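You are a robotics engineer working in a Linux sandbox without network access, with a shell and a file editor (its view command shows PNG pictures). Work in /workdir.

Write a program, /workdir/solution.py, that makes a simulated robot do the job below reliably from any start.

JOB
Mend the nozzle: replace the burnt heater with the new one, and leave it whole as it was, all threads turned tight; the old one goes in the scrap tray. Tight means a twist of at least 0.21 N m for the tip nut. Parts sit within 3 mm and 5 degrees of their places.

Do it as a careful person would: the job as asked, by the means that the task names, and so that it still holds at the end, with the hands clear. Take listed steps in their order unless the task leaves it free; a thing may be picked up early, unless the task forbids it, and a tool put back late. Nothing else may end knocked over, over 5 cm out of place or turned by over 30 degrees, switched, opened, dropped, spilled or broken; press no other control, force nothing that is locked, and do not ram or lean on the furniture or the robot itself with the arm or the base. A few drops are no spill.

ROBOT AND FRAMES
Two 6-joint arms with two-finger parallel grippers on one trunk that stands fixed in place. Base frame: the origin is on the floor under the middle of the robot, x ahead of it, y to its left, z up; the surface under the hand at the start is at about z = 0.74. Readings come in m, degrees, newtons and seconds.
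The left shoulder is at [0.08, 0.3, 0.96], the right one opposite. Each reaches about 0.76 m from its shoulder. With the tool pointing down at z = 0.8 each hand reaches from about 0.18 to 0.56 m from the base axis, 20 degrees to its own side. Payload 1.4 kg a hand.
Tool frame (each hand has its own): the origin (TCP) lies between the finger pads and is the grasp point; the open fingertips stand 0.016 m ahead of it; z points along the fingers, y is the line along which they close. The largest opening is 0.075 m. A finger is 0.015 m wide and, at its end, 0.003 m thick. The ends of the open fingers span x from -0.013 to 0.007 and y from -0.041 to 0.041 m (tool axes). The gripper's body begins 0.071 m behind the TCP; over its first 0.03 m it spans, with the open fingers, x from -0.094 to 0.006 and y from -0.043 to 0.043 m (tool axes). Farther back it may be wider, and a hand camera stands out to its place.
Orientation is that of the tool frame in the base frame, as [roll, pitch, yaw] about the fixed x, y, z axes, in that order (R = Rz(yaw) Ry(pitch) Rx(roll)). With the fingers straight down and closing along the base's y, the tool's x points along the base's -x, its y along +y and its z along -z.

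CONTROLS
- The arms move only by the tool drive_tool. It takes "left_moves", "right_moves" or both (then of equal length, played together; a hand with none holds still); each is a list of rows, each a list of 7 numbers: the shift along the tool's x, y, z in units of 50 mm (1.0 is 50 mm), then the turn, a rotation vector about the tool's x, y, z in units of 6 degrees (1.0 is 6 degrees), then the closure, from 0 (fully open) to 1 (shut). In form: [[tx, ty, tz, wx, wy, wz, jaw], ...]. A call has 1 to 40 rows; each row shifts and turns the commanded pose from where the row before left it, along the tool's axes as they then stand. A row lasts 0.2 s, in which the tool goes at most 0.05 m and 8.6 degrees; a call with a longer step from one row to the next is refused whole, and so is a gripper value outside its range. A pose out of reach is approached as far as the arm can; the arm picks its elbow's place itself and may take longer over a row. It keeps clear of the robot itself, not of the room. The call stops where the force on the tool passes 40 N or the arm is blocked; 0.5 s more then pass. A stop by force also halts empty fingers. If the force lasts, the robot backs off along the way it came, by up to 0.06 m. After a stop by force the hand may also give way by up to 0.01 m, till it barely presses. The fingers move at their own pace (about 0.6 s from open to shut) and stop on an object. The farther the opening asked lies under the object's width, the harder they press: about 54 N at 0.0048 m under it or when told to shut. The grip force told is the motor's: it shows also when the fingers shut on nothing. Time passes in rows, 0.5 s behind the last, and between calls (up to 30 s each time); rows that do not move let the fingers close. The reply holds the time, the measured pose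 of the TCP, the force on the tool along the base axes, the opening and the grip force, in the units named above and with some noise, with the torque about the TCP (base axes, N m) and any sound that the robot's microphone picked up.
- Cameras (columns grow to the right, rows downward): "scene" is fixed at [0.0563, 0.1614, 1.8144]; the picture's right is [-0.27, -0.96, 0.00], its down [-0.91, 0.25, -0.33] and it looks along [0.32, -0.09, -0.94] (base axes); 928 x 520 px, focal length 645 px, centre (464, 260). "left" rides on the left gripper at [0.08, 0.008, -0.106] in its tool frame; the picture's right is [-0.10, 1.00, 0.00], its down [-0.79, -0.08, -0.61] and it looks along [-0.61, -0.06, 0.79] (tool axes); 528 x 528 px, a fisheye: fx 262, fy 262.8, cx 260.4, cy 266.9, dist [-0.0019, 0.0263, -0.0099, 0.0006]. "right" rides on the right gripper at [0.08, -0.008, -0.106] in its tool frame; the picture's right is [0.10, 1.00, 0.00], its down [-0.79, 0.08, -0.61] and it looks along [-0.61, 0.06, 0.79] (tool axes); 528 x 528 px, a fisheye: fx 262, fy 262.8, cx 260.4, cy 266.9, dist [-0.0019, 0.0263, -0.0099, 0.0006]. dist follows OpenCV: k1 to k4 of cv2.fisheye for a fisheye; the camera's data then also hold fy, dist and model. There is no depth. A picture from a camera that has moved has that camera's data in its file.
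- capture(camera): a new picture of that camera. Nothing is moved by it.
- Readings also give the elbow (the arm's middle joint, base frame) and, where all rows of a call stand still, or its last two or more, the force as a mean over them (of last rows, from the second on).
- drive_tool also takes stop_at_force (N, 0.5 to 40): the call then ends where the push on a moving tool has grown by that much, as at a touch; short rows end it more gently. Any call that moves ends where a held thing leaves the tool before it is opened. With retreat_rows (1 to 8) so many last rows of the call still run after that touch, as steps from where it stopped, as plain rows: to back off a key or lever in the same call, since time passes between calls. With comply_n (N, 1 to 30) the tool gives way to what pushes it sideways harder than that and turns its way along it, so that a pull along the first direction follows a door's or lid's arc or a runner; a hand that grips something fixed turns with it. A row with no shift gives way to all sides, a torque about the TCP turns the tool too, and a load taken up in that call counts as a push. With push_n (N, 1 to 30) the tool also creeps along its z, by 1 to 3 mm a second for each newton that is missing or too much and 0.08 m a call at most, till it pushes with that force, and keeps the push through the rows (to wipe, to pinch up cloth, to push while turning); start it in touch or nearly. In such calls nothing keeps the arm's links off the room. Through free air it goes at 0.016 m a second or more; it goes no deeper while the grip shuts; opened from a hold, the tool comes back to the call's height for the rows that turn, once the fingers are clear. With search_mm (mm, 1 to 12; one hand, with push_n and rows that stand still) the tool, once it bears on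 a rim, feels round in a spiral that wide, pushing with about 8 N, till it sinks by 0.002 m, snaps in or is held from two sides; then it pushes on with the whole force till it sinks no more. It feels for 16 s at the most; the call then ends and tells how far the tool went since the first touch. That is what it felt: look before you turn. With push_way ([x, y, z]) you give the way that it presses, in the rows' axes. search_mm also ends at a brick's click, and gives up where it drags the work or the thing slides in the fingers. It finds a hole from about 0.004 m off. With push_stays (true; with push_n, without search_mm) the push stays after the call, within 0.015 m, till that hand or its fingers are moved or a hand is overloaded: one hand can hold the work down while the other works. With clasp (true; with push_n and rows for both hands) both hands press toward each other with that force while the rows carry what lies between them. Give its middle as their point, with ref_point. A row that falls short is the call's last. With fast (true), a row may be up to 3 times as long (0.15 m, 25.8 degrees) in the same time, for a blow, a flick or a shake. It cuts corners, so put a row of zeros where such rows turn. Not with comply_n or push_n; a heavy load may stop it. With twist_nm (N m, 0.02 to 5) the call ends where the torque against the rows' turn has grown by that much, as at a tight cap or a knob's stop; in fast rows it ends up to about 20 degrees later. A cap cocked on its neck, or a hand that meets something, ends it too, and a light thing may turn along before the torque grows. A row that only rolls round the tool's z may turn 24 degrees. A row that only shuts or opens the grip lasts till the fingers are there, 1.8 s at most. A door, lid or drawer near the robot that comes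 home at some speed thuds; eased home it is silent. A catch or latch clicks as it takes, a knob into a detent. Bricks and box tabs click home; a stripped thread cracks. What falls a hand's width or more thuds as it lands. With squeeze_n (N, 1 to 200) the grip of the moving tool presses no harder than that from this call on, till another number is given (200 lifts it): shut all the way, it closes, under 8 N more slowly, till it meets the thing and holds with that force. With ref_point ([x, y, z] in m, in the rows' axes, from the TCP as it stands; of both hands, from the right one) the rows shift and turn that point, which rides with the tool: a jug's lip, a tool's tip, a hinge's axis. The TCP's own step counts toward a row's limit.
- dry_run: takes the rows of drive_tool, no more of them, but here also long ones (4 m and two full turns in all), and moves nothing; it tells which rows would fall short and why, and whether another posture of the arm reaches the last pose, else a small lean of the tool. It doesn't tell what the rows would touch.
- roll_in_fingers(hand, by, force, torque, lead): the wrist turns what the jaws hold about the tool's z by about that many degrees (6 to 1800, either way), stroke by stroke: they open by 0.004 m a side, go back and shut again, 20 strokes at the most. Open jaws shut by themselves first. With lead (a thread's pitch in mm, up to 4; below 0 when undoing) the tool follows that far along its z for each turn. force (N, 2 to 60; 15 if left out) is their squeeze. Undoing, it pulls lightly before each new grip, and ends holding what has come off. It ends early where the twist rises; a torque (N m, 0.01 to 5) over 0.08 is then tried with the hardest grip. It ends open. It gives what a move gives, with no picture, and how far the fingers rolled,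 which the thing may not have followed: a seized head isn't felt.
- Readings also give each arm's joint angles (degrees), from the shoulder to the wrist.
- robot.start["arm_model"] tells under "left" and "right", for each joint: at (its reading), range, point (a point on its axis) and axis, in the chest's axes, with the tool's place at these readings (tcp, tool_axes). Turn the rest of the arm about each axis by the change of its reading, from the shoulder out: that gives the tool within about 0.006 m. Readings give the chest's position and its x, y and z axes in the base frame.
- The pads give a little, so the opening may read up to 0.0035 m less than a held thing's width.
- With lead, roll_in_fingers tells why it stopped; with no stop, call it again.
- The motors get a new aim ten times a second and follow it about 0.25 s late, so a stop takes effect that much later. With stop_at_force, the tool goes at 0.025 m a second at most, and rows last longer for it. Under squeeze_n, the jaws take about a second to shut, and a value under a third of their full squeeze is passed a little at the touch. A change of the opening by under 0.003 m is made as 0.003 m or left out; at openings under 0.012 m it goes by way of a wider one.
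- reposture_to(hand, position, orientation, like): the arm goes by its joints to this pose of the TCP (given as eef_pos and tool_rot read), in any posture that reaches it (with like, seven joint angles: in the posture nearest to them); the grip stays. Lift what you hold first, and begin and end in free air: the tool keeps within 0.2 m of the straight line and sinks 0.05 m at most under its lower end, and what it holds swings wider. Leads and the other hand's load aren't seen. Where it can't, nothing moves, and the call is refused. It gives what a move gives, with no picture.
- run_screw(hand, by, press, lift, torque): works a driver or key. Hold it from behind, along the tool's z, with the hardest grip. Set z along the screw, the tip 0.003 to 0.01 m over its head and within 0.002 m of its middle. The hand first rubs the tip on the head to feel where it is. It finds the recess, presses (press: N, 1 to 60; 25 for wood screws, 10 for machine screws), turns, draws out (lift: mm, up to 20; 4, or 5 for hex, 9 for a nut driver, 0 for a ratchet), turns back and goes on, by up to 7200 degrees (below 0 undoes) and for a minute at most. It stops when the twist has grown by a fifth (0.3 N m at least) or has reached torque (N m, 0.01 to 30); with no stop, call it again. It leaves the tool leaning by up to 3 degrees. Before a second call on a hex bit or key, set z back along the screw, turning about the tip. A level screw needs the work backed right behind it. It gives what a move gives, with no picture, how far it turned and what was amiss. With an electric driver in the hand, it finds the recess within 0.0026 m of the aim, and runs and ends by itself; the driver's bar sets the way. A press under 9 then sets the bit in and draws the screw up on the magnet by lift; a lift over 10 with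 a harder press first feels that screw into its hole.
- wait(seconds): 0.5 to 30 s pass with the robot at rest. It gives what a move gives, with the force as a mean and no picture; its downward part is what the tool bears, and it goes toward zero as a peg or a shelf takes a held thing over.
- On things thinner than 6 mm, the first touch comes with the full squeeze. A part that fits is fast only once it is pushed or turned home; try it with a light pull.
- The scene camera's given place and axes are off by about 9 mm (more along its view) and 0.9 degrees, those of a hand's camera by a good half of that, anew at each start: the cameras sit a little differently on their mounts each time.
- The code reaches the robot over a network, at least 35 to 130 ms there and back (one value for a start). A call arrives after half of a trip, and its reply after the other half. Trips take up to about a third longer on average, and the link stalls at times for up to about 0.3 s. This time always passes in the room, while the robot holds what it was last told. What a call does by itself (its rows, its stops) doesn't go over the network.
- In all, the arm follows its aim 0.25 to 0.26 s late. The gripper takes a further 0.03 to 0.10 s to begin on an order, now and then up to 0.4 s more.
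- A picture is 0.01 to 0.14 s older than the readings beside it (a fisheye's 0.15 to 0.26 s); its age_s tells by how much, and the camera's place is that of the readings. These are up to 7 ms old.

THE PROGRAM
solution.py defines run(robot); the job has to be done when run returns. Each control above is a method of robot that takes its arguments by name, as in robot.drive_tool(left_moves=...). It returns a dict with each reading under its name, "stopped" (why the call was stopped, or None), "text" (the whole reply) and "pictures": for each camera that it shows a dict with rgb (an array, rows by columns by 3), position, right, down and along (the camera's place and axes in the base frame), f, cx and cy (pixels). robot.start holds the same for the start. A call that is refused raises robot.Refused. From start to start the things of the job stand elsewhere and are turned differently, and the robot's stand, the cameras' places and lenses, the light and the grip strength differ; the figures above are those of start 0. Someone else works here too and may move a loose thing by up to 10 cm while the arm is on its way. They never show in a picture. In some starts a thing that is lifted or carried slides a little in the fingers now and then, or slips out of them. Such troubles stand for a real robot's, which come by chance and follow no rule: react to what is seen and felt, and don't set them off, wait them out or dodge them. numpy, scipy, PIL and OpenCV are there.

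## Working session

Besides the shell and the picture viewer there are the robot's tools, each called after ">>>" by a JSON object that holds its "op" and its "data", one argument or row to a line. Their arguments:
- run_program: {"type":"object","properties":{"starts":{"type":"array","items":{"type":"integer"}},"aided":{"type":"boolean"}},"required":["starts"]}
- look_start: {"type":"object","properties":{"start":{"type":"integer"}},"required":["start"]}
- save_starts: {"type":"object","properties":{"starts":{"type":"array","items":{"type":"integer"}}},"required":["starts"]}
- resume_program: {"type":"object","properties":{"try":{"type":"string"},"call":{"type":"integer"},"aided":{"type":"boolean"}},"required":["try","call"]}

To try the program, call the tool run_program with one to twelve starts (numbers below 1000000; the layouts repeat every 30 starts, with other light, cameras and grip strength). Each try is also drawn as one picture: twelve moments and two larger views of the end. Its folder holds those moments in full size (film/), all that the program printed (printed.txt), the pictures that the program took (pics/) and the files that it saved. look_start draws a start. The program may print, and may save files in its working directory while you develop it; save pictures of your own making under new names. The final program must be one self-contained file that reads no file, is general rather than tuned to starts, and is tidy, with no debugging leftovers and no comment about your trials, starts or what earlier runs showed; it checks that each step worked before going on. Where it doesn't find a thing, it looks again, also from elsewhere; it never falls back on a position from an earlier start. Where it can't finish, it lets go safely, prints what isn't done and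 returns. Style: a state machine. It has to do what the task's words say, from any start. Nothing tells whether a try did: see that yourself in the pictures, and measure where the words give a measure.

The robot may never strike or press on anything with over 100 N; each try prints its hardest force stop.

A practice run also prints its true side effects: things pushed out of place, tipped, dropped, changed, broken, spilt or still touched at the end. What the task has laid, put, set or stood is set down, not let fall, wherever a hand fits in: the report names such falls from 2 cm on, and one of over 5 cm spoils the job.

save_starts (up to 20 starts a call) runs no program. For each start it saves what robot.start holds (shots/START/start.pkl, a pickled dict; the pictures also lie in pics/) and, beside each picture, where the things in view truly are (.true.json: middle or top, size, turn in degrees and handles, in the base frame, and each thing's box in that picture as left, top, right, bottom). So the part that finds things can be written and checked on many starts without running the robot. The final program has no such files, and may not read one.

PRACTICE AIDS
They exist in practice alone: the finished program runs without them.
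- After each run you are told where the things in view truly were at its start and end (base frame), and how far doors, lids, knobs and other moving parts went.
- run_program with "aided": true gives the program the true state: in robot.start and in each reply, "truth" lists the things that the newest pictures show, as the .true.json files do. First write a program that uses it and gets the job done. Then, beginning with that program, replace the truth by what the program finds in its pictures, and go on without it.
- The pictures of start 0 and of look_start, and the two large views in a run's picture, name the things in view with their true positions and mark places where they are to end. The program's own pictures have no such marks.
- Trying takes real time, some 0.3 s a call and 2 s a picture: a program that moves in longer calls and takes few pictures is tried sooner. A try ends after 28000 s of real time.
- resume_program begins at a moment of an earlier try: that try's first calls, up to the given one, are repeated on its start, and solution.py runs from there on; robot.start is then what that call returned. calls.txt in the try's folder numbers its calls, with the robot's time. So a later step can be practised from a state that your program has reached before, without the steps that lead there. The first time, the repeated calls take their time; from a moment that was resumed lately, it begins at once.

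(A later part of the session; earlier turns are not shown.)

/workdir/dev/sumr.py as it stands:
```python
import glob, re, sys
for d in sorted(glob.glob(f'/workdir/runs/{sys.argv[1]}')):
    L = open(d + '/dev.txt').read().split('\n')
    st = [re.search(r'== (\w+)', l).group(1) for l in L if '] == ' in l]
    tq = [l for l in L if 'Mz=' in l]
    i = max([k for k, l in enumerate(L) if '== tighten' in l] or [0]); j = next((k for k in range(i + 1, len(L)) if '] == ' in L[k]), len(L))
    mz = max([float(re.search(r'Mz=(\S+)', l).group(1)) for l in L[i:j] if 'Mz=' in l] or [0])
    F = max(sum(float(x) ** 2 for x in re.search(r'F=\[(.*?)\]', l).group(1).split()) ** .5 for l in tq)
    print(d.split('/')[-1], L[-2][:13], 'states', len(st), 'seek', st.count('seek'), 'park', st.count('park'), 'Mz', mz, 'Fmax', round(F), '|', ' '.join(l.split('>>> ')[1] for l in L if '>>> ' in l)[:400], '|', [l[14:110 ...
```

>>> {"op": "run_program", "data": {
  "starts": [8,13,15,16,17,19,20,21,22,23,25,29],
  "aided": true
}}

```text
start 8: the program ran to its end; ended at 1029 s after 786 calls; force stops 0; side effects: none; picture: runs/031_start8/film.png
truly, at the start (base frame, m): new heater middle [0.407, 0.176, 0.768], turned 140.0 degrees; shield tube middle [0.48, 0.15, 0.823], turned -90.0 degrees; insulating ring middle [0.48, 0.15, 0.853], turned -90.0 degrees; tip nut middle [0.48, 0.15, 0.865], turned -90.0 degrees; tip cap middle [0.48, 0.15, 0.881], turned -90.0 degrees; burnt heater middle [0.48, 0.15, 0.817], turned -90.0 degrees; scrap top [0.529, -0.044, 0.744], turned -3.0 degrees; core middle [0.249, 0.13, 0.764], turned -78.0 degrees; scrap tray middle [0.529, -0.044, 0.754], turned -3.0 degrees; leaflet middle [0.731, 0.116, 0.873], turned -94.0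 degrees
truly, at the end (base frame, m): shield tube middle [0.48, 0.15, 0.823], turned -95.0 degrees; insulating ring middle [0.48, 0.15, 0.853], turned -122.0 degrees; tip nut middle [0.48, 0.15, 0.865], turned -72.0 degrees; tip cap middle [0.48, 0.15, 0.881], turned -91.0 degrees; burnt heater middle [0.507, -0.031, 0.771], turned -110.0 degrees; scrap top [0.529, -0.044, 0.744], turned -3.0 degrees; core middle [0.249, 0.13, 0.764], turned -78.0 degrees
The nozzle is mended.
end wind_up clock 1028.6 calls 786

start 13: the program ran to its end; ended at 1057 s after 776 calls; force stops 0; side effects: none; picture: runs/031_start13/film.png
truly, at the start (base frame, m): new heater middle [0.4, -0.076, 0.768], turned 45.0 degrees; shield tube middle [0.48, 0.1, 0.823], turned -90.0 degrees; insulating ring middle [0.48, 0.1, 0.853], turned -90.0 degrees; tip nut middle [0.48, 0.1, 0.865], turned -90.0 degrees; tip cap middle [0.48, 0.1, 0.881], turned -90.0 degrees; burnt heater middle [0.48, 0.1, 0.817], turned -90.0 degrees; scrap top [0.538, -0.054, 0.744], turned 166.0 degrees; core middle [0.249, 0.08, 0.764], turned -78.0 degrees; scrap tray middle [0.538, -0.054, 0.754], turned 166.0 degrees; leaflet middle [0.75, 0.056, 0.873], turned -86.0 degrees
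truly, at the end (base frame, m): shield tube middle [0.479, 0.1, 0.823], turned -82.0 degrees; insulating ring middle [0.48, 0.1, 0.853], turned -92.0 degrees; tip nut middle [0.48, 0.1, 0.865], turned -101.0 degrees; tip cap middle [0.48, 0.1, 0.881], turned -91.0 degrees; burnt heater middle [0.521, -0.04, 0.771], turned -101.0 degrees; scrap top [0.538, -0.054, 0.744], turned 166.0 degrees
Trouble: the shield tube has left the fingers.
The nozzle is mended.
end wind_up clock 1056.8 calls 776

start 15: the program ran to its end; ended at 1100 s after 772 calls; force stops 0; side effects: none; picture: runs/031_start15/film.png
truly, at the start (base frame, m): new heater middle [0.377, -0.042, 0.768], turned 63.0 degrees; shield tube middle [0.48, 0.1, 0.823], turned -90.0 degrees; insulating ring middle [0.48, 0.1, 0.853], turned -90.0 degrees; tip nut middle [0.48, 0.1, 0.865], turned -90.0 degrees; tip cap middle [0.48, 0.1, 0.881], turned -90.0 degrees; burnt heater middle [0.48, 0.1, 0.817], turned -90.0 degrees; scrap top [0.541, -0.103, 0.744], turned 11.0 degrees; scrap tray middle [0.541, -0.103, 0.754], turned 11.0 degrees; core middle [0.249, 0.08, 0.764], turned -78.0 degrees
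truly, at the end (base frame, m): shield tube middle [0.479, 0.1, 0.823], turned -91.0 degrees; insulating ring middle [0.48, 0.1, 0.853], turned -92.0 degrees; tip nut middle [0.48, 0.1, 0.865], turned -77.0 degrees; tip cap middle [0.48, 0.1, 0.881], turned -91.0 degrees; burnt heater middle [0.521, -0.104, 0.771], turned -106.0 degrees; scrap top [0.541, -0.103, 0.744], turned 11.0 degrees
The nozzle is mended.
end wind_up clock 1099.8 calls 772

start 16: the program ran to its end; ended at 968 s after 738 calls; force stops 0; side effects: none; picture: runs/031_start16/film.png
truly, at the start (base frame, m): new heater middle [0.514, -0.023, 0.768], turned 121.0 degrees; shield tube middle [0.48, 0.1, 0.823], turned -90.0 degrees; insulating ring middle [0.48, 0.1, 0.853], turned -90.0 degrees; tip nut middle [0.48, 0.1, 0.865], turned -90.0 degrees; tip cap middle [0.48, 0.1, 0.881], turned -90.0 degrees; burnt heater middle [0.48, 0.1, 0.817], turned -90.0 degrees; scrap top [0.504, -0.142, 0.744], turned -2.0 degrees; scrap tray middle [0.504, -0.142, 0.754], turned -2.0 degrees; core middle [0.249, 0.08, 0.764], turned -78.0 degrees
truly, at the end (base frame, m): shield tube middle [0.479, 0.1, 0.823], turned -104.0 degrees; insulating ring middle [0.48, 0.1, 0.853], turned 161.0 degrees; tip nut middle [0.48, 0.1, 0.865], turned -76.0 degrees; tip cap middle [0.48, 0.1, 0.881], turned -91.0 degrees; burnt heater middle [0.487, -0.137, 0.771], turned -112.0 degrees; scrap top [0.504, -0.142, 0.744], turned -2.0 degrees; scrap tray middle [0.504, -0.142, 0.754], turned -2.0 degrees; core middle [0.249, 0.08, 0.764], turned -78.0 degrees
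Trouble: the insulating ring has left the fingers.
The nozzle is mended.
end wind_up clock 968.4 calls 738

start 17: the program ran to its end; ended at 1004 s after 751 calls; force stops 0; side effects: none; picture: runs/031_start17/film.png
truly, at the start (base frame, m): new heater middle [0.545, 0.012, 0.768], turned -159.0 degrees; shield tube middle [0.48, 0.1, 0.823], turned -90.0 degrees; insulating ring middle [0.48, 0.1, 0.853], turned -90.0 degrees; tip nut middle [0.48, 0.1, 0.865], turned -90.0 degrees; tip cap middle [0.48, 0.1, 0.881], turned -90.0 degrees; burnt heater middle [0.48, 0.1, 0.817], turned -90.0 degrees; scrap top [0.395, -0.087, 0.744], turned 85.0 degrees; scrap tray middle [0.395, -0.087, 0.754], turned 85.0 degrees; core middle [0.249, 0.08, 0.764], turned -78.0 degrees; leaflet middle [0.757, 0.121, 0.873], turned -74.0 degrees
truly, at the end (base frame, m): new heater middle [0.48, 0.1, 0.817], turned -164.0 degrees; shield tube middle [0.479, 0.1, 0.823], turned -93.0 degrees; insulating ring middle [0.48, 0.1, 0.853], turned -93.0 degrees; tip nut middle [0.48, 0.1, 0.865], turned -78.0 degrees; tip cap middle [0.48, 0.1, 0.881], turned -90.0 degrees; burnt heater middle [0.394, -0.084, 0.771], turned -95.0 degrees; scrap top [0.395, -0.087, 0.744], turned 85.0 degrees; core middle [0.249, 0.08, 0.764], turned -78.0 degrees; scrap tray middle [0.395, -0.087, 0.754], turned 85.0 degrees
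The nozzle is mended.
end wind_up clock 1003.6 calls 751

start 19: the program ran to its end; ended at 1017 s after 785 calls; force stops 0; side effects: none; picture: runs/031_start19/film.png
truly, at the start (base frame, m): new heater middle [0.546, 0.021, 0.768], turned -6.0 degrees; shield tube middle [0.48, 0.1, 0.823], turned -90.0 degrees; insulating ring middle [0.48, 0.1, 0.853], turned -90.0 degrees; tip nut middle [0.48, 0.1, 0.865], turned -90.0 degrees; tip cap middle [0.48, 0.1, 0.881], turned -90.0 degrees; burnt heater middle [0.48, 0.1, 0.817], turned -90.0 degrees; scrap top [0.463, -0.149, 0.744], turned 112.0 degrees; scrap tray middle [0.463, -0.149, 0.754], turned 112.0 degrees; core middle [0.249, 0.08, 0.764], turned -78.0 degrees; leaflet middle [0.729, 0.08, 0.873], turned -87.0 degrees
truly, at the end (base frame, m): new heater middle [0.48, 0.1, 0.817], turned -23.0 degrees; shield tube middle [0.48, 0.1, 0.823], turned -91.0 degrees; insulating ring middle [0.48, 0.1, 0.853], turned -92.0 degrees; tip nut middle [0.48, 0.1, 0.865], turned -79.0 degrees; tip cap middle [0.48, 0.1, 0.881], turned -91.0 degrees; burnt heater middle [0.45, -0.136, 0.771], turned -113.0 degrees; scrap top [0.463, -0.149, 0.744], turned 112.0 degrees; scrap tray middle [0.463, -0.149, 0.754], turned 112.0 degrees; core middle [0.249, 0.08, 0.764], turned -78.0 degrees
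The nozzle is mended.
end wind_up clock 1016.6 calls 785

start 20: the program ran to its end; ended at 1041 s after 793 calls; force stops 0; side effects: none; picture: runs/031_start20/film.png
truly, at the start (base frame, m): new heater middle [0.576, 0.125, 0.768], turned 112.0 degrees; shield tube middle [0.48, 0.05, 0.823], turned -90.0 degrees; insulating ring middle [0.48, 0.05, 0.853], turned -90.0 degrees; tip nut middle [0.48, 0.05, 0.865], turned -90.0 degrees; tip cap middle [0.48, 0.05, 0.881], turned -90.0 degrees; burnt heater middle [0.48, 0.05, 0.817], turned -90.0 degrees; scrap top [0.458, -0.128, 0.744], turned -6.0 degrees; scrap tray middle [0.458, -0.128, 0.754], turned -6.0 degrees; core middle [0.249, 0.03, 0.764], turned -78.0 degrees; leaflet middle [0.777, 0.132, 0.873], turned -102.0 degrees
truly, at the end (base frame, m): shield tube middle [0.48, 0.05, 0.823], turned -96.0 degrees; insulating ring middle [0.48, 0.05, 0.853], turned -148.0 degrees; tip nut middle [0.48, 0.05, 0.865], turned -81.0 degrees; tip cap middle [0.48, 0.05, 0.881], turned -90.0 degrees; burnt heater middle [0.44, -0.12, 0.771], turned -102.0 degrees; scrap top [0.458, -0.128, 0.744], turned -6.0 degrees; scrap tray middle [0.458, -0.128, 0.754], turned -6.0 degrees; core middle [0.249, 0.03, 0.764], turned -78.0 degrees
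The nozzle is mended.
end wind_up clock 1041.5 calls 793

start 21: the program ran to its end; ended at 1092 s after 804 calls; force stops 0; side effects: none; picture: runs/031_start21/film.png
truly, at the start (base frame, m): new heater middle [0.535, -0.039, 0.768], turned -121.0 degrees; shield tube middle [0.48, 0.05, 0.823], turned -90.0 degrees; insulating ring middle [0.48, 0.05, 0.853], turned -90.0 degrees; tip nut middle [0.48, 0.05, 0.865], turned -90.0 degrees; tip cap middle [0.48, 0.05, 0.881], turned -90.0 degrees; burnt heater middle [0.48, 0.05, 0.817], turned -90.0 degrees; scrap top [0.5, -0.23, 0.744], turned -90.0 degrees; scrap tray middle [0.5, -0.23, 0.754], turned -90.0 degrees; core middle [0.249, 0.03, 0.764], turned -78.0 degrees
truly, at the end (base frame, m): new heater middle [0.48, 0.05, 0.817], turned -127.0 degrees; shield tube middle [0.48, 0.05, 0.823], turned -91.0 degrees; insulating ring middle [0.48, 0.05, 0.853], turned -92.0 degrees; tip nut middle [0.48, 0.05, 0.865], turned -83.0 degrees; tip cap middle [0.48, 0.05, 0.881], turned -90.0 degrees; burnt heater middle [0.5, -0.231, 0.771], turned -142.0 degrees; scrap top [0.5, -0.23, 0.744], turned -90.0 degrees; scrap tray middle [0.5, -0.23, 0.754], turned -90.0 degrees; core middle [0.249, 0.03, 0.764], turned -78.0 degrees
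The nozzle is mended.
end wind_up clock 1092.3 calls 804

start 22: the program ran to its end; ended at 1088 s after 771 calls; force stops 0; side effects: none; picture: runs/031_start22/film.png
truly, at the start (base frame, m): new heater middle [0.469, 0.06, 0.768], turned -126.0 degrees; shield tube middle [0.48, 0.15, 0.823], turned -90.0 degrees; insulating ring middle [0.48, 0.15, 0.853], turned -90.0 degrees; tip nut middle [0.48, 0.15, 0.865], turned -90.0 degrees; tip cap middle [0.48, 0.15, 0.881], turned -90.0 degrees; burnt heater middle [0.48, 0.15, 0.817], turned -90.0 degrees; scrap top [0.567, -0.042, 0.744], turned 88.0 degrees; core middle [0.249, 0.13, 0.764], turned -78.0 degrees; scrap tray middle [0.567, -0.042, 0.754], turned 88.0 degrees; leaflet middle [0.762, 0.278, 0.873], turned -110.0 degrees
truly, at the end (base frame, m): shield tube middle [0.48, 0.15, 0.823], turned -99.0 degrees; insulating ring middle [0.48, 0.15, 0.853], turned -176.0 degrees; tip nut middle [0.48, 0.15, 0.865], turned -73.0 degrees; tip cap middle [0.48, 0.15, 0.881], turned -92.0 degrees; burnt heater middle [0.56, -0.025, 0.771], turned -116.0 degrees; scrap top [0.567, -0.042, 0.744], turned 88.0 degrees; core middle [0.249, 0.13, 0.764], turned -78.0 degrees
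The nozzle is mended.
end wind_up clock 1088.2 calls 771

start 23: the program ran to its end; ended at 1156 s after 628 calls; force stops 0; side effects: none; picture: runs/031_start23/film.png
truly, at the start (base frame, m): new heater middle [0.58, 0.097, 0.768], turned 163.0 degrees; shield tube middle [0.48, 0.1, 0.823], turned -90.0 degrees; insulating ring middle [0.48, 0.1, 0.853], turned -90.0 degrees; tip nut middle [0.48, 0.1, 0.865], turned -90.0 degrees; tip cap middle [0.48, 0.1, 0.881], turned -90.0 degrees; burnt heater middle [0.48, 0.1, 0.817], turned -90.0 degrees; scrap top [0.5, -0.18, 0.744], turned -90.0 degrees; scrap tray middle [0.5, -0.18, 0.754], turned -90.0 degrees; core middle [0.249, 0.08, 0.764], turned -78.0 degrees; leaflet middle [0.804, 0.111, 0.873], turned -89.0 degrees
truly, at the end (base frame, m): new heater middle [0.642, 0.127, 0.755], turned 108.0 degrees; shield tube middle [0.502, 0.236, 0.765], turned -73.0 degrees; insulating ring middle [0.361, 0.274, 0.745], turned -70.0 degrees; tip nut middle [0.459, 0.301, 0.746], turned -32.0 degrees; tip cap middle [0.424, 0.239, 0.748], turned -74.0 degrees; burnt heater middle [0.5, -0.19, 0.771], turned -147.0 degrees; scrap top [0.5, -0.18, 0.744], turned -90.0 degrees; scrap tray middle [0.5, -0.18, 0.754], turned -90.0 degrees; core middle [0.249, 0.08, 0.764], turned -78.0 degrees
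Trouble: the new heater has left the fingers.
Trouble: the jaws shut to 60 mm, not on the new heater.
Trouble: the jaws shut to 61 mm, not on the new heater.
Trouble: the jaws shut to 60 mm, not on the new heater.
Trouble: the jaws shut to 61 mm, not on the new heater.
Trouble: no hand can get at the new heater.
Trouble: no hand can get at the new heater.
Trouble: no hand can get at the new heater.
Trouble: no hand can get at the new heater.
Trouble: no hand can get at the new heater.
Trouble: no hand can get at the new heater.
Not done: the new heater isn't fitted; the shield tube isn't fitted; the insulating ring isn't fitted; the tip nut isn't fitted; the tip cap isn't fitted; the tip nut isn't tightened.
end wind_up clock 1156.1 calls 628

start 25: the program ran to its end; ended at 1058 s after 826 calls; force stops 0; side effects: none; picture: runs/031_start25/film.png
truly, at the start (base frame, m): new heater middle [0.608, 0.128, 0.768], turned 6.0 degrees; shield tube middle [0.48, 0.2, 0.823], turned -90.0 degrees; insulating ring middle [0.48, 0.2, 0.853], turned -90.0 degrees; tip nut middle [0.48, 0.2, 0.865], turned -90.0 degrees; tip cap middle [0.48, 0.2, 0.881], turned -90.0 degrees; burnt heater middle [0.48, 0.2, 0.817], turned -90.0 degrees; scrap top [0.546, 0.021, 0.744], turned 96.0 degrees; core middle [0.249, 0.18, 0.764], turned -78.0 degrees; scrap tray middle [0.546, 0.021, 0.754], turned 96.0 degrees; leaflet middle [0.795, 0.15, 0.873], turned -97.0 degrees
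truly, at the end (base frame, m): shield tube middle [0.48, 0.2, 0.823], turned -90.0 degrees; insulating ring middle [0.48, 0.2, 0.853], turned -72.0 degrees; tip nut middle [0.48, 0.2, 0.865], turned -64.0 degrees; tip cap middle [0.48, 0.2, 0.881], turned -90.0 degrees; burnt heater middle [0.532, 0.043, 0.771], turned -105.0 degrees; scrap top [0.546, 0.021, 0.744], turned 96.0 degrees; core middle [0.249, 0.18, 0.764], turned -78.0 degrees
The nozzle is mended.
end wind_up clock 1057.8 calls 826

start 29: the program ran to its end; ended at 983 s after 749 calls; force stops 0; side effects: none; picture: runs/031_start29/film.png
truly, at the start (base frame, m): new heater middle [0.599, 0.131, 0.768], turned -47.0 degrees; shield tube middle [0.48, 0.1, 0.823], turned -90.0 degrees; insulating ring middle [0.48, 0.1, 0.853], turned -90.0 degrees; tip nut middle [0.48, 0.1, 0.865], turned -90.0 degrees; tip cap middle [0.48, 0.1, 0.881], turned -90.0 degrees; burnt heater middle [0.48, 0.1, 0.817], turned -90.0 degrees; scrap top [0.489, -0.096, 0.744], turned 65.0 degrees; scrap tray middle [0.489, -0.096, 0.754], turned 65.0 degrees; core middle [0.249, 0.08, 0.764], turned -78.0 degrees
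truly, at the end (base frame, m): shield tube middle [0.48, 0.1, 0.823], turned -92.0 degrees; insulating ring middle [0.48, 0.1, 0.853], turned -93.0 degrees; tip nut middle [0.48, 0.1, 0.865], turned -76.0 degrees; tip cap middle [0.48, 0.1, 0.881], turned -91.0 degrees; burnt heater middle [0.491, -0.096, 0.771], turned -108.0 degrees; scrap top [0.489, -0.096, 0.744], turned 65.0 degrees; core middle [0.249, 0.08, 0.764], turned -78.0 degrees; scrap tray middle [0.489, -0.096, 0.754], turned 65.0 degrees
The nozzle is mended.
end wind_up clock 983.1 calls 749
```

```bash
cd /workdir/dev && python3 sumr.py '031_*' | cut -c1-250; sed -n '/== pick_up part=new heater/,$p' ../runs/031_start23/dev.txt | grep -v "n=[1-9].*gap=....\s*$" | grep -v "spot.*False\|look#" | cut -c1-200 | head -70
```

```text
031_start13 [ 776 1056.8] states 39 seek 1 park 4 Mz 0.58 Fmax 14 | Trouble: the shield tube has left the fingers. The nozzle is mended. | ["!! None ['heard: pop']", '!! stopped in row 10 (left hand): the held thing left the tool; the commanded pose 
031_start15 [ 772 1099.8] states 39 seek 0 park 5 Mz 0.49 Fmax 12 | The nozzle is mended. | ["!! None ['heard: pop']"]
031_start16 [ 738  968.4] states 37 seek 1 park 4 Mz 0.49 Fmax 12 | Trouble: the insulating ring has left the fingers. The nozzle is mended. | ["!! None ['heard: pop']", '!! stopped in row 4 (left hand): the held thing left the tool; the commanded po
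031_start17 [ 751 1003.6] states 36 seek 0 park 4 Mz 0.52 Fmax 12 | The nozzle is mended. | ["!! None ['heard: pop']"]
031_start19 [ 785 1016.6] states 35 seek 0 park 4 Mz 0.55 Fmax 14 | The nozzle is mended. | ["!! None ['heard: pop']"]
031_start20 [ 793 1041.5] states 35 seek 0 park 4 Mz 0.49 Fmax 14 | The nozzle is mended. | ["!! None ['heard: pop']"]
031_start21 [ 804 1092.3] states 41 seek 0 park 5 Mz 0.52 Fmax 10 | The nozzle is mended. | ["!! None ['heard: pop']"]
031_start22 [ 771 1088.2] states 38 seek 0 park 5 Mz 0.55 Fmax 11 | The nozzle is mended. | ["!! None ['heard: pop']"]
031_start23 [ 628 1156.1] states 50 seek 7 park 5 Mz 0.03 Fmax 14 | Trouble: the new heater has left the fingers. Trouble: the jaws shut to 60 mm, not on the new heater. Trouble: the jaws shut to 61 mm, not on the new heater. Trouble: the jaws shut t
031_start25 [ 826 1057.8] states 35 seek 0 park 4 Mz 0.57 Fmax 12 | The nozzle is mended. | ["!! None ['heard: pop']"]
031_start29 [ 749  983.1] states 36 seek 0 park 4 Mz 0.5 Fmax 12 | The nozzle is mended. | ["!! None ['heard: pop']"]
031_start8 [ 786 1028.6] states 35 seek 0 park 4 Mz 0.53 Fmax 16 | The nozzle is mended. | ["!! None ['heard: pop']"]
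[ 315  493.4] == pick_up part=new heater arm=right stack=0 cpu=16
[ 316  498.3] == pick_up part=new heater arm=left stack=0 cpu=17
[ 317  500.1]       l n=0 grip=[-146.8  318.4  216.8] hd=23.9 lag=[-0.2 -0.3 -0.5  0.7 -0.1  0.1] F=[ 1. -1. -1.] Mz=-0.01 gap=54.2 
[ 320  505.5]   spot new heater r=0.025 -> True [577.3 103.4 737.9] axis=[0.01 0.   1.  ] err=[ 0.2  0.1 -2.6] truetilt=0 scores=[(0.7, 1)]
[ 323  508.7]   spot new heater r=0.025 -> True [577.4 103.8 738.4] axis=[ 0.01 -0.    1.  ] err=[ 0.3  0.4 -2.1] truetilt=0 scores=[(0.64, 1)]
[ 329  516.1]       l n=0 grip=[101.9   0.7  42.2] hd=-40.9 lag=[-0.1  0.1  0.2 -0.1  0.  -0.1] F=[ 0. -0.  1.] Mz=-0.05 gap=29.4 {'squeeze_n': 40}
[ 330  518.9]    !! stopped in row 5 (left hand): the held thing left the tool; the commanded pose is now the measured one ['stopped in row 5 (left hand): the held thing left the tool; the commanded p
[ 330  518.9] >>> Trouble: the new heater has left the fingers.
[ 330  518.9] == recover part=new heater arm=left stack=0 cpu=18
[ 332  521.0]       l n=0 grip=[100.5   0.8 102.2] hd=-41.0 lag=[-0.  0.  0. -0. -0. -0.] F=[-1.  1.  1.] Mz=-0.01 gap=53.6 
[ 333  522.1] == seek part=new heater arm=left stack=0 cpu=18
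[ 337  526.6]   spot new heater r=0.3 -> True [616.  118.6 751.7] axis=[ 0.94  0.34 -0.  ] err=[ 3.5  0.1 -3.3] truetilt=90 scores=[(0.63, 0), (0.63, 0), (0.63, 0), (0.62, 0)]
[ 337  526.6] == pick_up part=new heater arm=left stack=0 cpu=19
[ 338  534.6]       l n=0 grip=[ 31.3  31.2 207. ] hd=-20.5 lag=[ 0.2 -0.6 -0.3  0.8  0.3  0.3] F=[ 1. -0. -0.] Mz=-0.03 gap=74.6 
[ 341  538.7]   spot new heater r=0.025 -> True [614.4 118.6 751.3] axis=[ 0.94  0.34 -0.  ] err=[ 1.9  0.2 -3.7] truetilt=90 scores=[(0.58, 0), (0.55, 0), (0.11, 0), (0.08, 0)]
[ 344  541.8]   spot new heater r=0.025 -> True [614.6 117.9 751.2] axis=[0.93 0.36 0.  ] err=[ 1.9 -0.2 -3.7] truetilt=90 scores=[(0.52, 0), (0.42, 0), (0.27, 0), (0.09, 0)]
[ 351  550.0]       l n=0 grip=[162.8  24.6  11.2] hd=-49.2 lag=[ 0.  -0.   0.1 -0.   0.2 -0. ] F=[-2. -0. -0.] Mz=0.0 gap=60.4 {'squeeze_n': 40}
[ 351  550.0] >>> Trouble: the jaws shut to 60 mm, not on the new heater.
[ 351  550.0] == recover part=new heater arm=left stack=0 cpu=26
[ 353  552.0]       l n=0 grip=[162.9  24.6  11.3] hd=-49.2 lag=[-0.   0.  -0.   0.  -0.  -0.1] F=[-1.  0. -0.] Mz=-0.01 gap=75.0 
[ 354  554.1] == seek part=new heater arm=left stack=0 cpu=26
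[ 357  558.5]   spot new heater r=0.3 -> True [615.6 121.  752.1] axis=[ 0.94  0.35 -0.  ] err=[ 3.1 -0.4 -3. ] truetilt=90 scores=[(0.58, 0), (0.55, 0), (0.15, 0), (0.1, 0)]
[ 357  558.5] == pick_up part=new heater arm=left stack=0 cpu=26
[ 358  566.4]       l n=0 grip=[ 44.   64.4 208.9] hd=-16.1 lag=[ 0.2 -0.9  0.4  0.6  0.6  0.3] F=[2. 0. 0.] Mz=0.01 gap=75.0 
[ 361  570.7]   spot new heater r=0.025 -> True [614.1 120.2 751.1] axis=[0.93 0.36 0.01] err=[ 1.6 -0.9 -3.7] truetilt=90 scores=[(0.53, 0), (0.47, 0), (0.35, 0), (0.07, 0)]
[ 364  573.8]   spot new heater r=0.025 -> True [614.1 120.2 751.6] axis=[0.93 0.36 0.  ] err=[ 1.6 -0.8 -3.4] truetilt=90 scores=[(0.49, 0), (0.39, 0), (0.38, 0), (0.1, 0)]
[ 370  581.0]       l n=0 grip=[161.7  27.8  10.3] hd=-49.0 lag=[ 0.1 -0.  -0.3  0.2 -0.  -0. ] F=[0. 0. 0.] Mz=0.03 gap=60.8 {'squeeze_n': 40}
[ 370  581.0] >>> Trouble: the jaws shut to 61 mm, not on the new heater.
[ 370  581.0] == recover part=new heater arm=left stack=0 cpu=34
[ 372  582.9]       l n=0 grip=[161.2  27.7   9.9] hd=-49.0 lag=[ 0.  -0.1 -0.   0.   0.1 -0. ] F=[1. 0. 1.] Mz=0.01 gap=74.6 
[ 373  584.9] == seek part=new heater arm=left stack=0 cpu=34
[ 458  774.2] == seek part=new heater arm=right stack=0 cpu=48
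[ 480  825.2]   spot new heater r=0.3 -> True [617.8 118.7 751.9] axis=[ 0.94  0.34 -0.  ] err=[ 4.3  0.2 -3.1] truetilt=90 scores=[(0.54, 0), (0.53, 0), (0.52, 0), (0.52, 0)]
[ 480  825.2] == pick_up part=new heater arm=left stack=0 cpu=51
[ 481  833.2]       l n=0 grip=[-47.6   4.9 208. ] hd=-71.9 lag=[-0.1 -0.1 -0.3  0.2 -0.5 -0.4] F=[ 0. -0.  1.] Mz=0.01 gap=74.8 
[ 484  838.7]   spot new heater r=0.025 -> True [612.3 117.6 750.9] axis=[0.92 0.4  0.03] err=[-1.9  0.8 -3.3] truetilt=90 scores=[(0.58, 0), (0.57, 0), (0.11, 0), (0.08, 0)]
[ 487  841.8]   spot new heater r=0.025 -> True [613.2 119.2 753.2] axis=[ 0.94  0.34 -0.  ] err=[-0.2  0.6 -1.9] truetilt=90 scores=[(0.5, 0), (0.35, 0), (0.32, 0), (0.1, 0)]
[ 492  847.8]       l n=0 grip=[162.1  25.9  13.1] hd=-50.3 lag=[-0.   0.1 -0.1  0.1  0.1 -0. ] F=[-0.  0. -0.] Mz=-0.01 gap=60.2 {'squeeze_n': 40}
[ 492  847.8] >>> Trouble: the jaws shut to 60 mm, not on the new heater.
[ 492  847.8] == recover part=new heater arm=left stack=0 cpu=59
[ 494  849.7]       l n=0 grip=[162.2  26.2  12.8] hd=-50.2 lag=[-0.1 -0.1  0.2 -0.1 -0.1 -0.1] F=[-3.  1.  0.] Mz=-0.02 gap=75.0 
[ 495  851.7] == seek part=new heater arm=left stack=0 cpu=59
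[ 499  856.9]   spot new heater r=0.3 -> True [616.1 123.  752.3] axis=[ 0.94  0.35 -0.01] err=[ 2.7 -0.3 -2.8] truetilt=90 scores=[(0.53, 0), (0.51, 0), (0.16, 0), (0.07, 0)]
[ 499  856.9] == pick_up part=new heater arm=left stack=0 cpu=59
[ 500  865.0]       l n=0 grip=[ 45.4  63.6 207.8] hd=-16.4 lag=[ 0.1 -0.5 -0.5  1.2  0.4  0.2] F=[ 1. -0.  1.] Mz=0.01 gap=75.0 
[ 503  869.3]   spot new heater r=0.025 -> True [614.4 123.1 751.6] axis=[ 0.94  0.35 -0.  ] err=[ 1.1 -0.2 -3.5] truetilt=90 scores=[(0.57, 0), (0.51, 0), (0.09, 0), (0.07, 0)]
[ 506  872.4]   spot new heater r=0.025 -> True [615.3 122.1 751.1] axis=[0.93 0.37 0.  ] err=[ 1.7 -0.7 -3.8] truetilt=90 scores=[(0.49, 0), (0.41, 0), (0.41, 0), (0.1, 0)]
[ 511  878.6]       l n=0 grip=[163.2  29.5  10.1] hd=-48.3 lag=[ 0.1 -0.   0.   0.1  0.1 -0.1] F=[ 3. -1.  0.] Mz=0.03 gap=60.6 {'squeeze_n': 40}
[ 511  878.6] >>> Trouble: the jaws shut to 61 mm, not on the new heater.
[ 511  878.6] == recover part=new heater arm=left stack=0 cpu=66
[ 513  880.5]       l n=0 grip=[163.1  29.5   9.9] hd=-48.3 lag=[ 0.   0.  -0.1  0.1 -0.  -0. ] F=[1. 0. 1.] Mz=0.01 gap=74.4 
[ 514  882.6] == seek part=new heater arm=left stack=0 cpu=66
[ 599 1068.9] == seek part=new heater arm=right stack=0 cpu=78
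[ 615 1103.9]   spot new heater r=0.3 -> True [613.7 125.9 754.8] axis=[ 0.94  0.34 -0.  ] err=[ 1.5 -0.4 -0.2] truetilt=90 scores=[(0.39, 0), (0.38, 0), (0.12, 0), (0.04, 1)]
[ 615 1103.9] == pick_up part=new heater arm=left stack=0 cpu=80
[ 615 1103.9] >>> Trouble: no hand can get at the new heater.
[ 615 1103.9] == recover part=new heater arm=left stack=0 cpu=86
[ 617 1112.5] == pick_up part=new heater arm=left stack=0 cpu=86
[ 617 1112.5] >>> Trouble: no hand can get at the new heater.
[ 617 1112.5] == recover part=new heater arm=left stack=0 cpu=92
[ 619 1120.2] == pick_up part=new heater arm=left stack=0 cpu=92
[ 619 1120.2] >>> Trouble: no hand can get at the new heater.
[ 619 1120.2] == recover part=new heater arm=left stack=0 cpu=98
[ 621 1128.1] == pick_up part=new heater arm=left stack=0 cpu=98
[ 621 1128.1] >>> Trouble: no hand can get at the new heater.
[ 621 1128.1] == recover part=new heater arm=left stack=0 cpu=104
[ 623 1136.1] == pick_up part=new heater arm=left stack=0 cpu=104
[ 623 1136.1] >>> Trouble: no hand can get at the new heater.
[ 623 1136.1] == recover part=new heater arm=left stack=0 cpu=110
[ 625 1143.9] == pick_up part=new heater arm=left stack=0 cpu=110
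```

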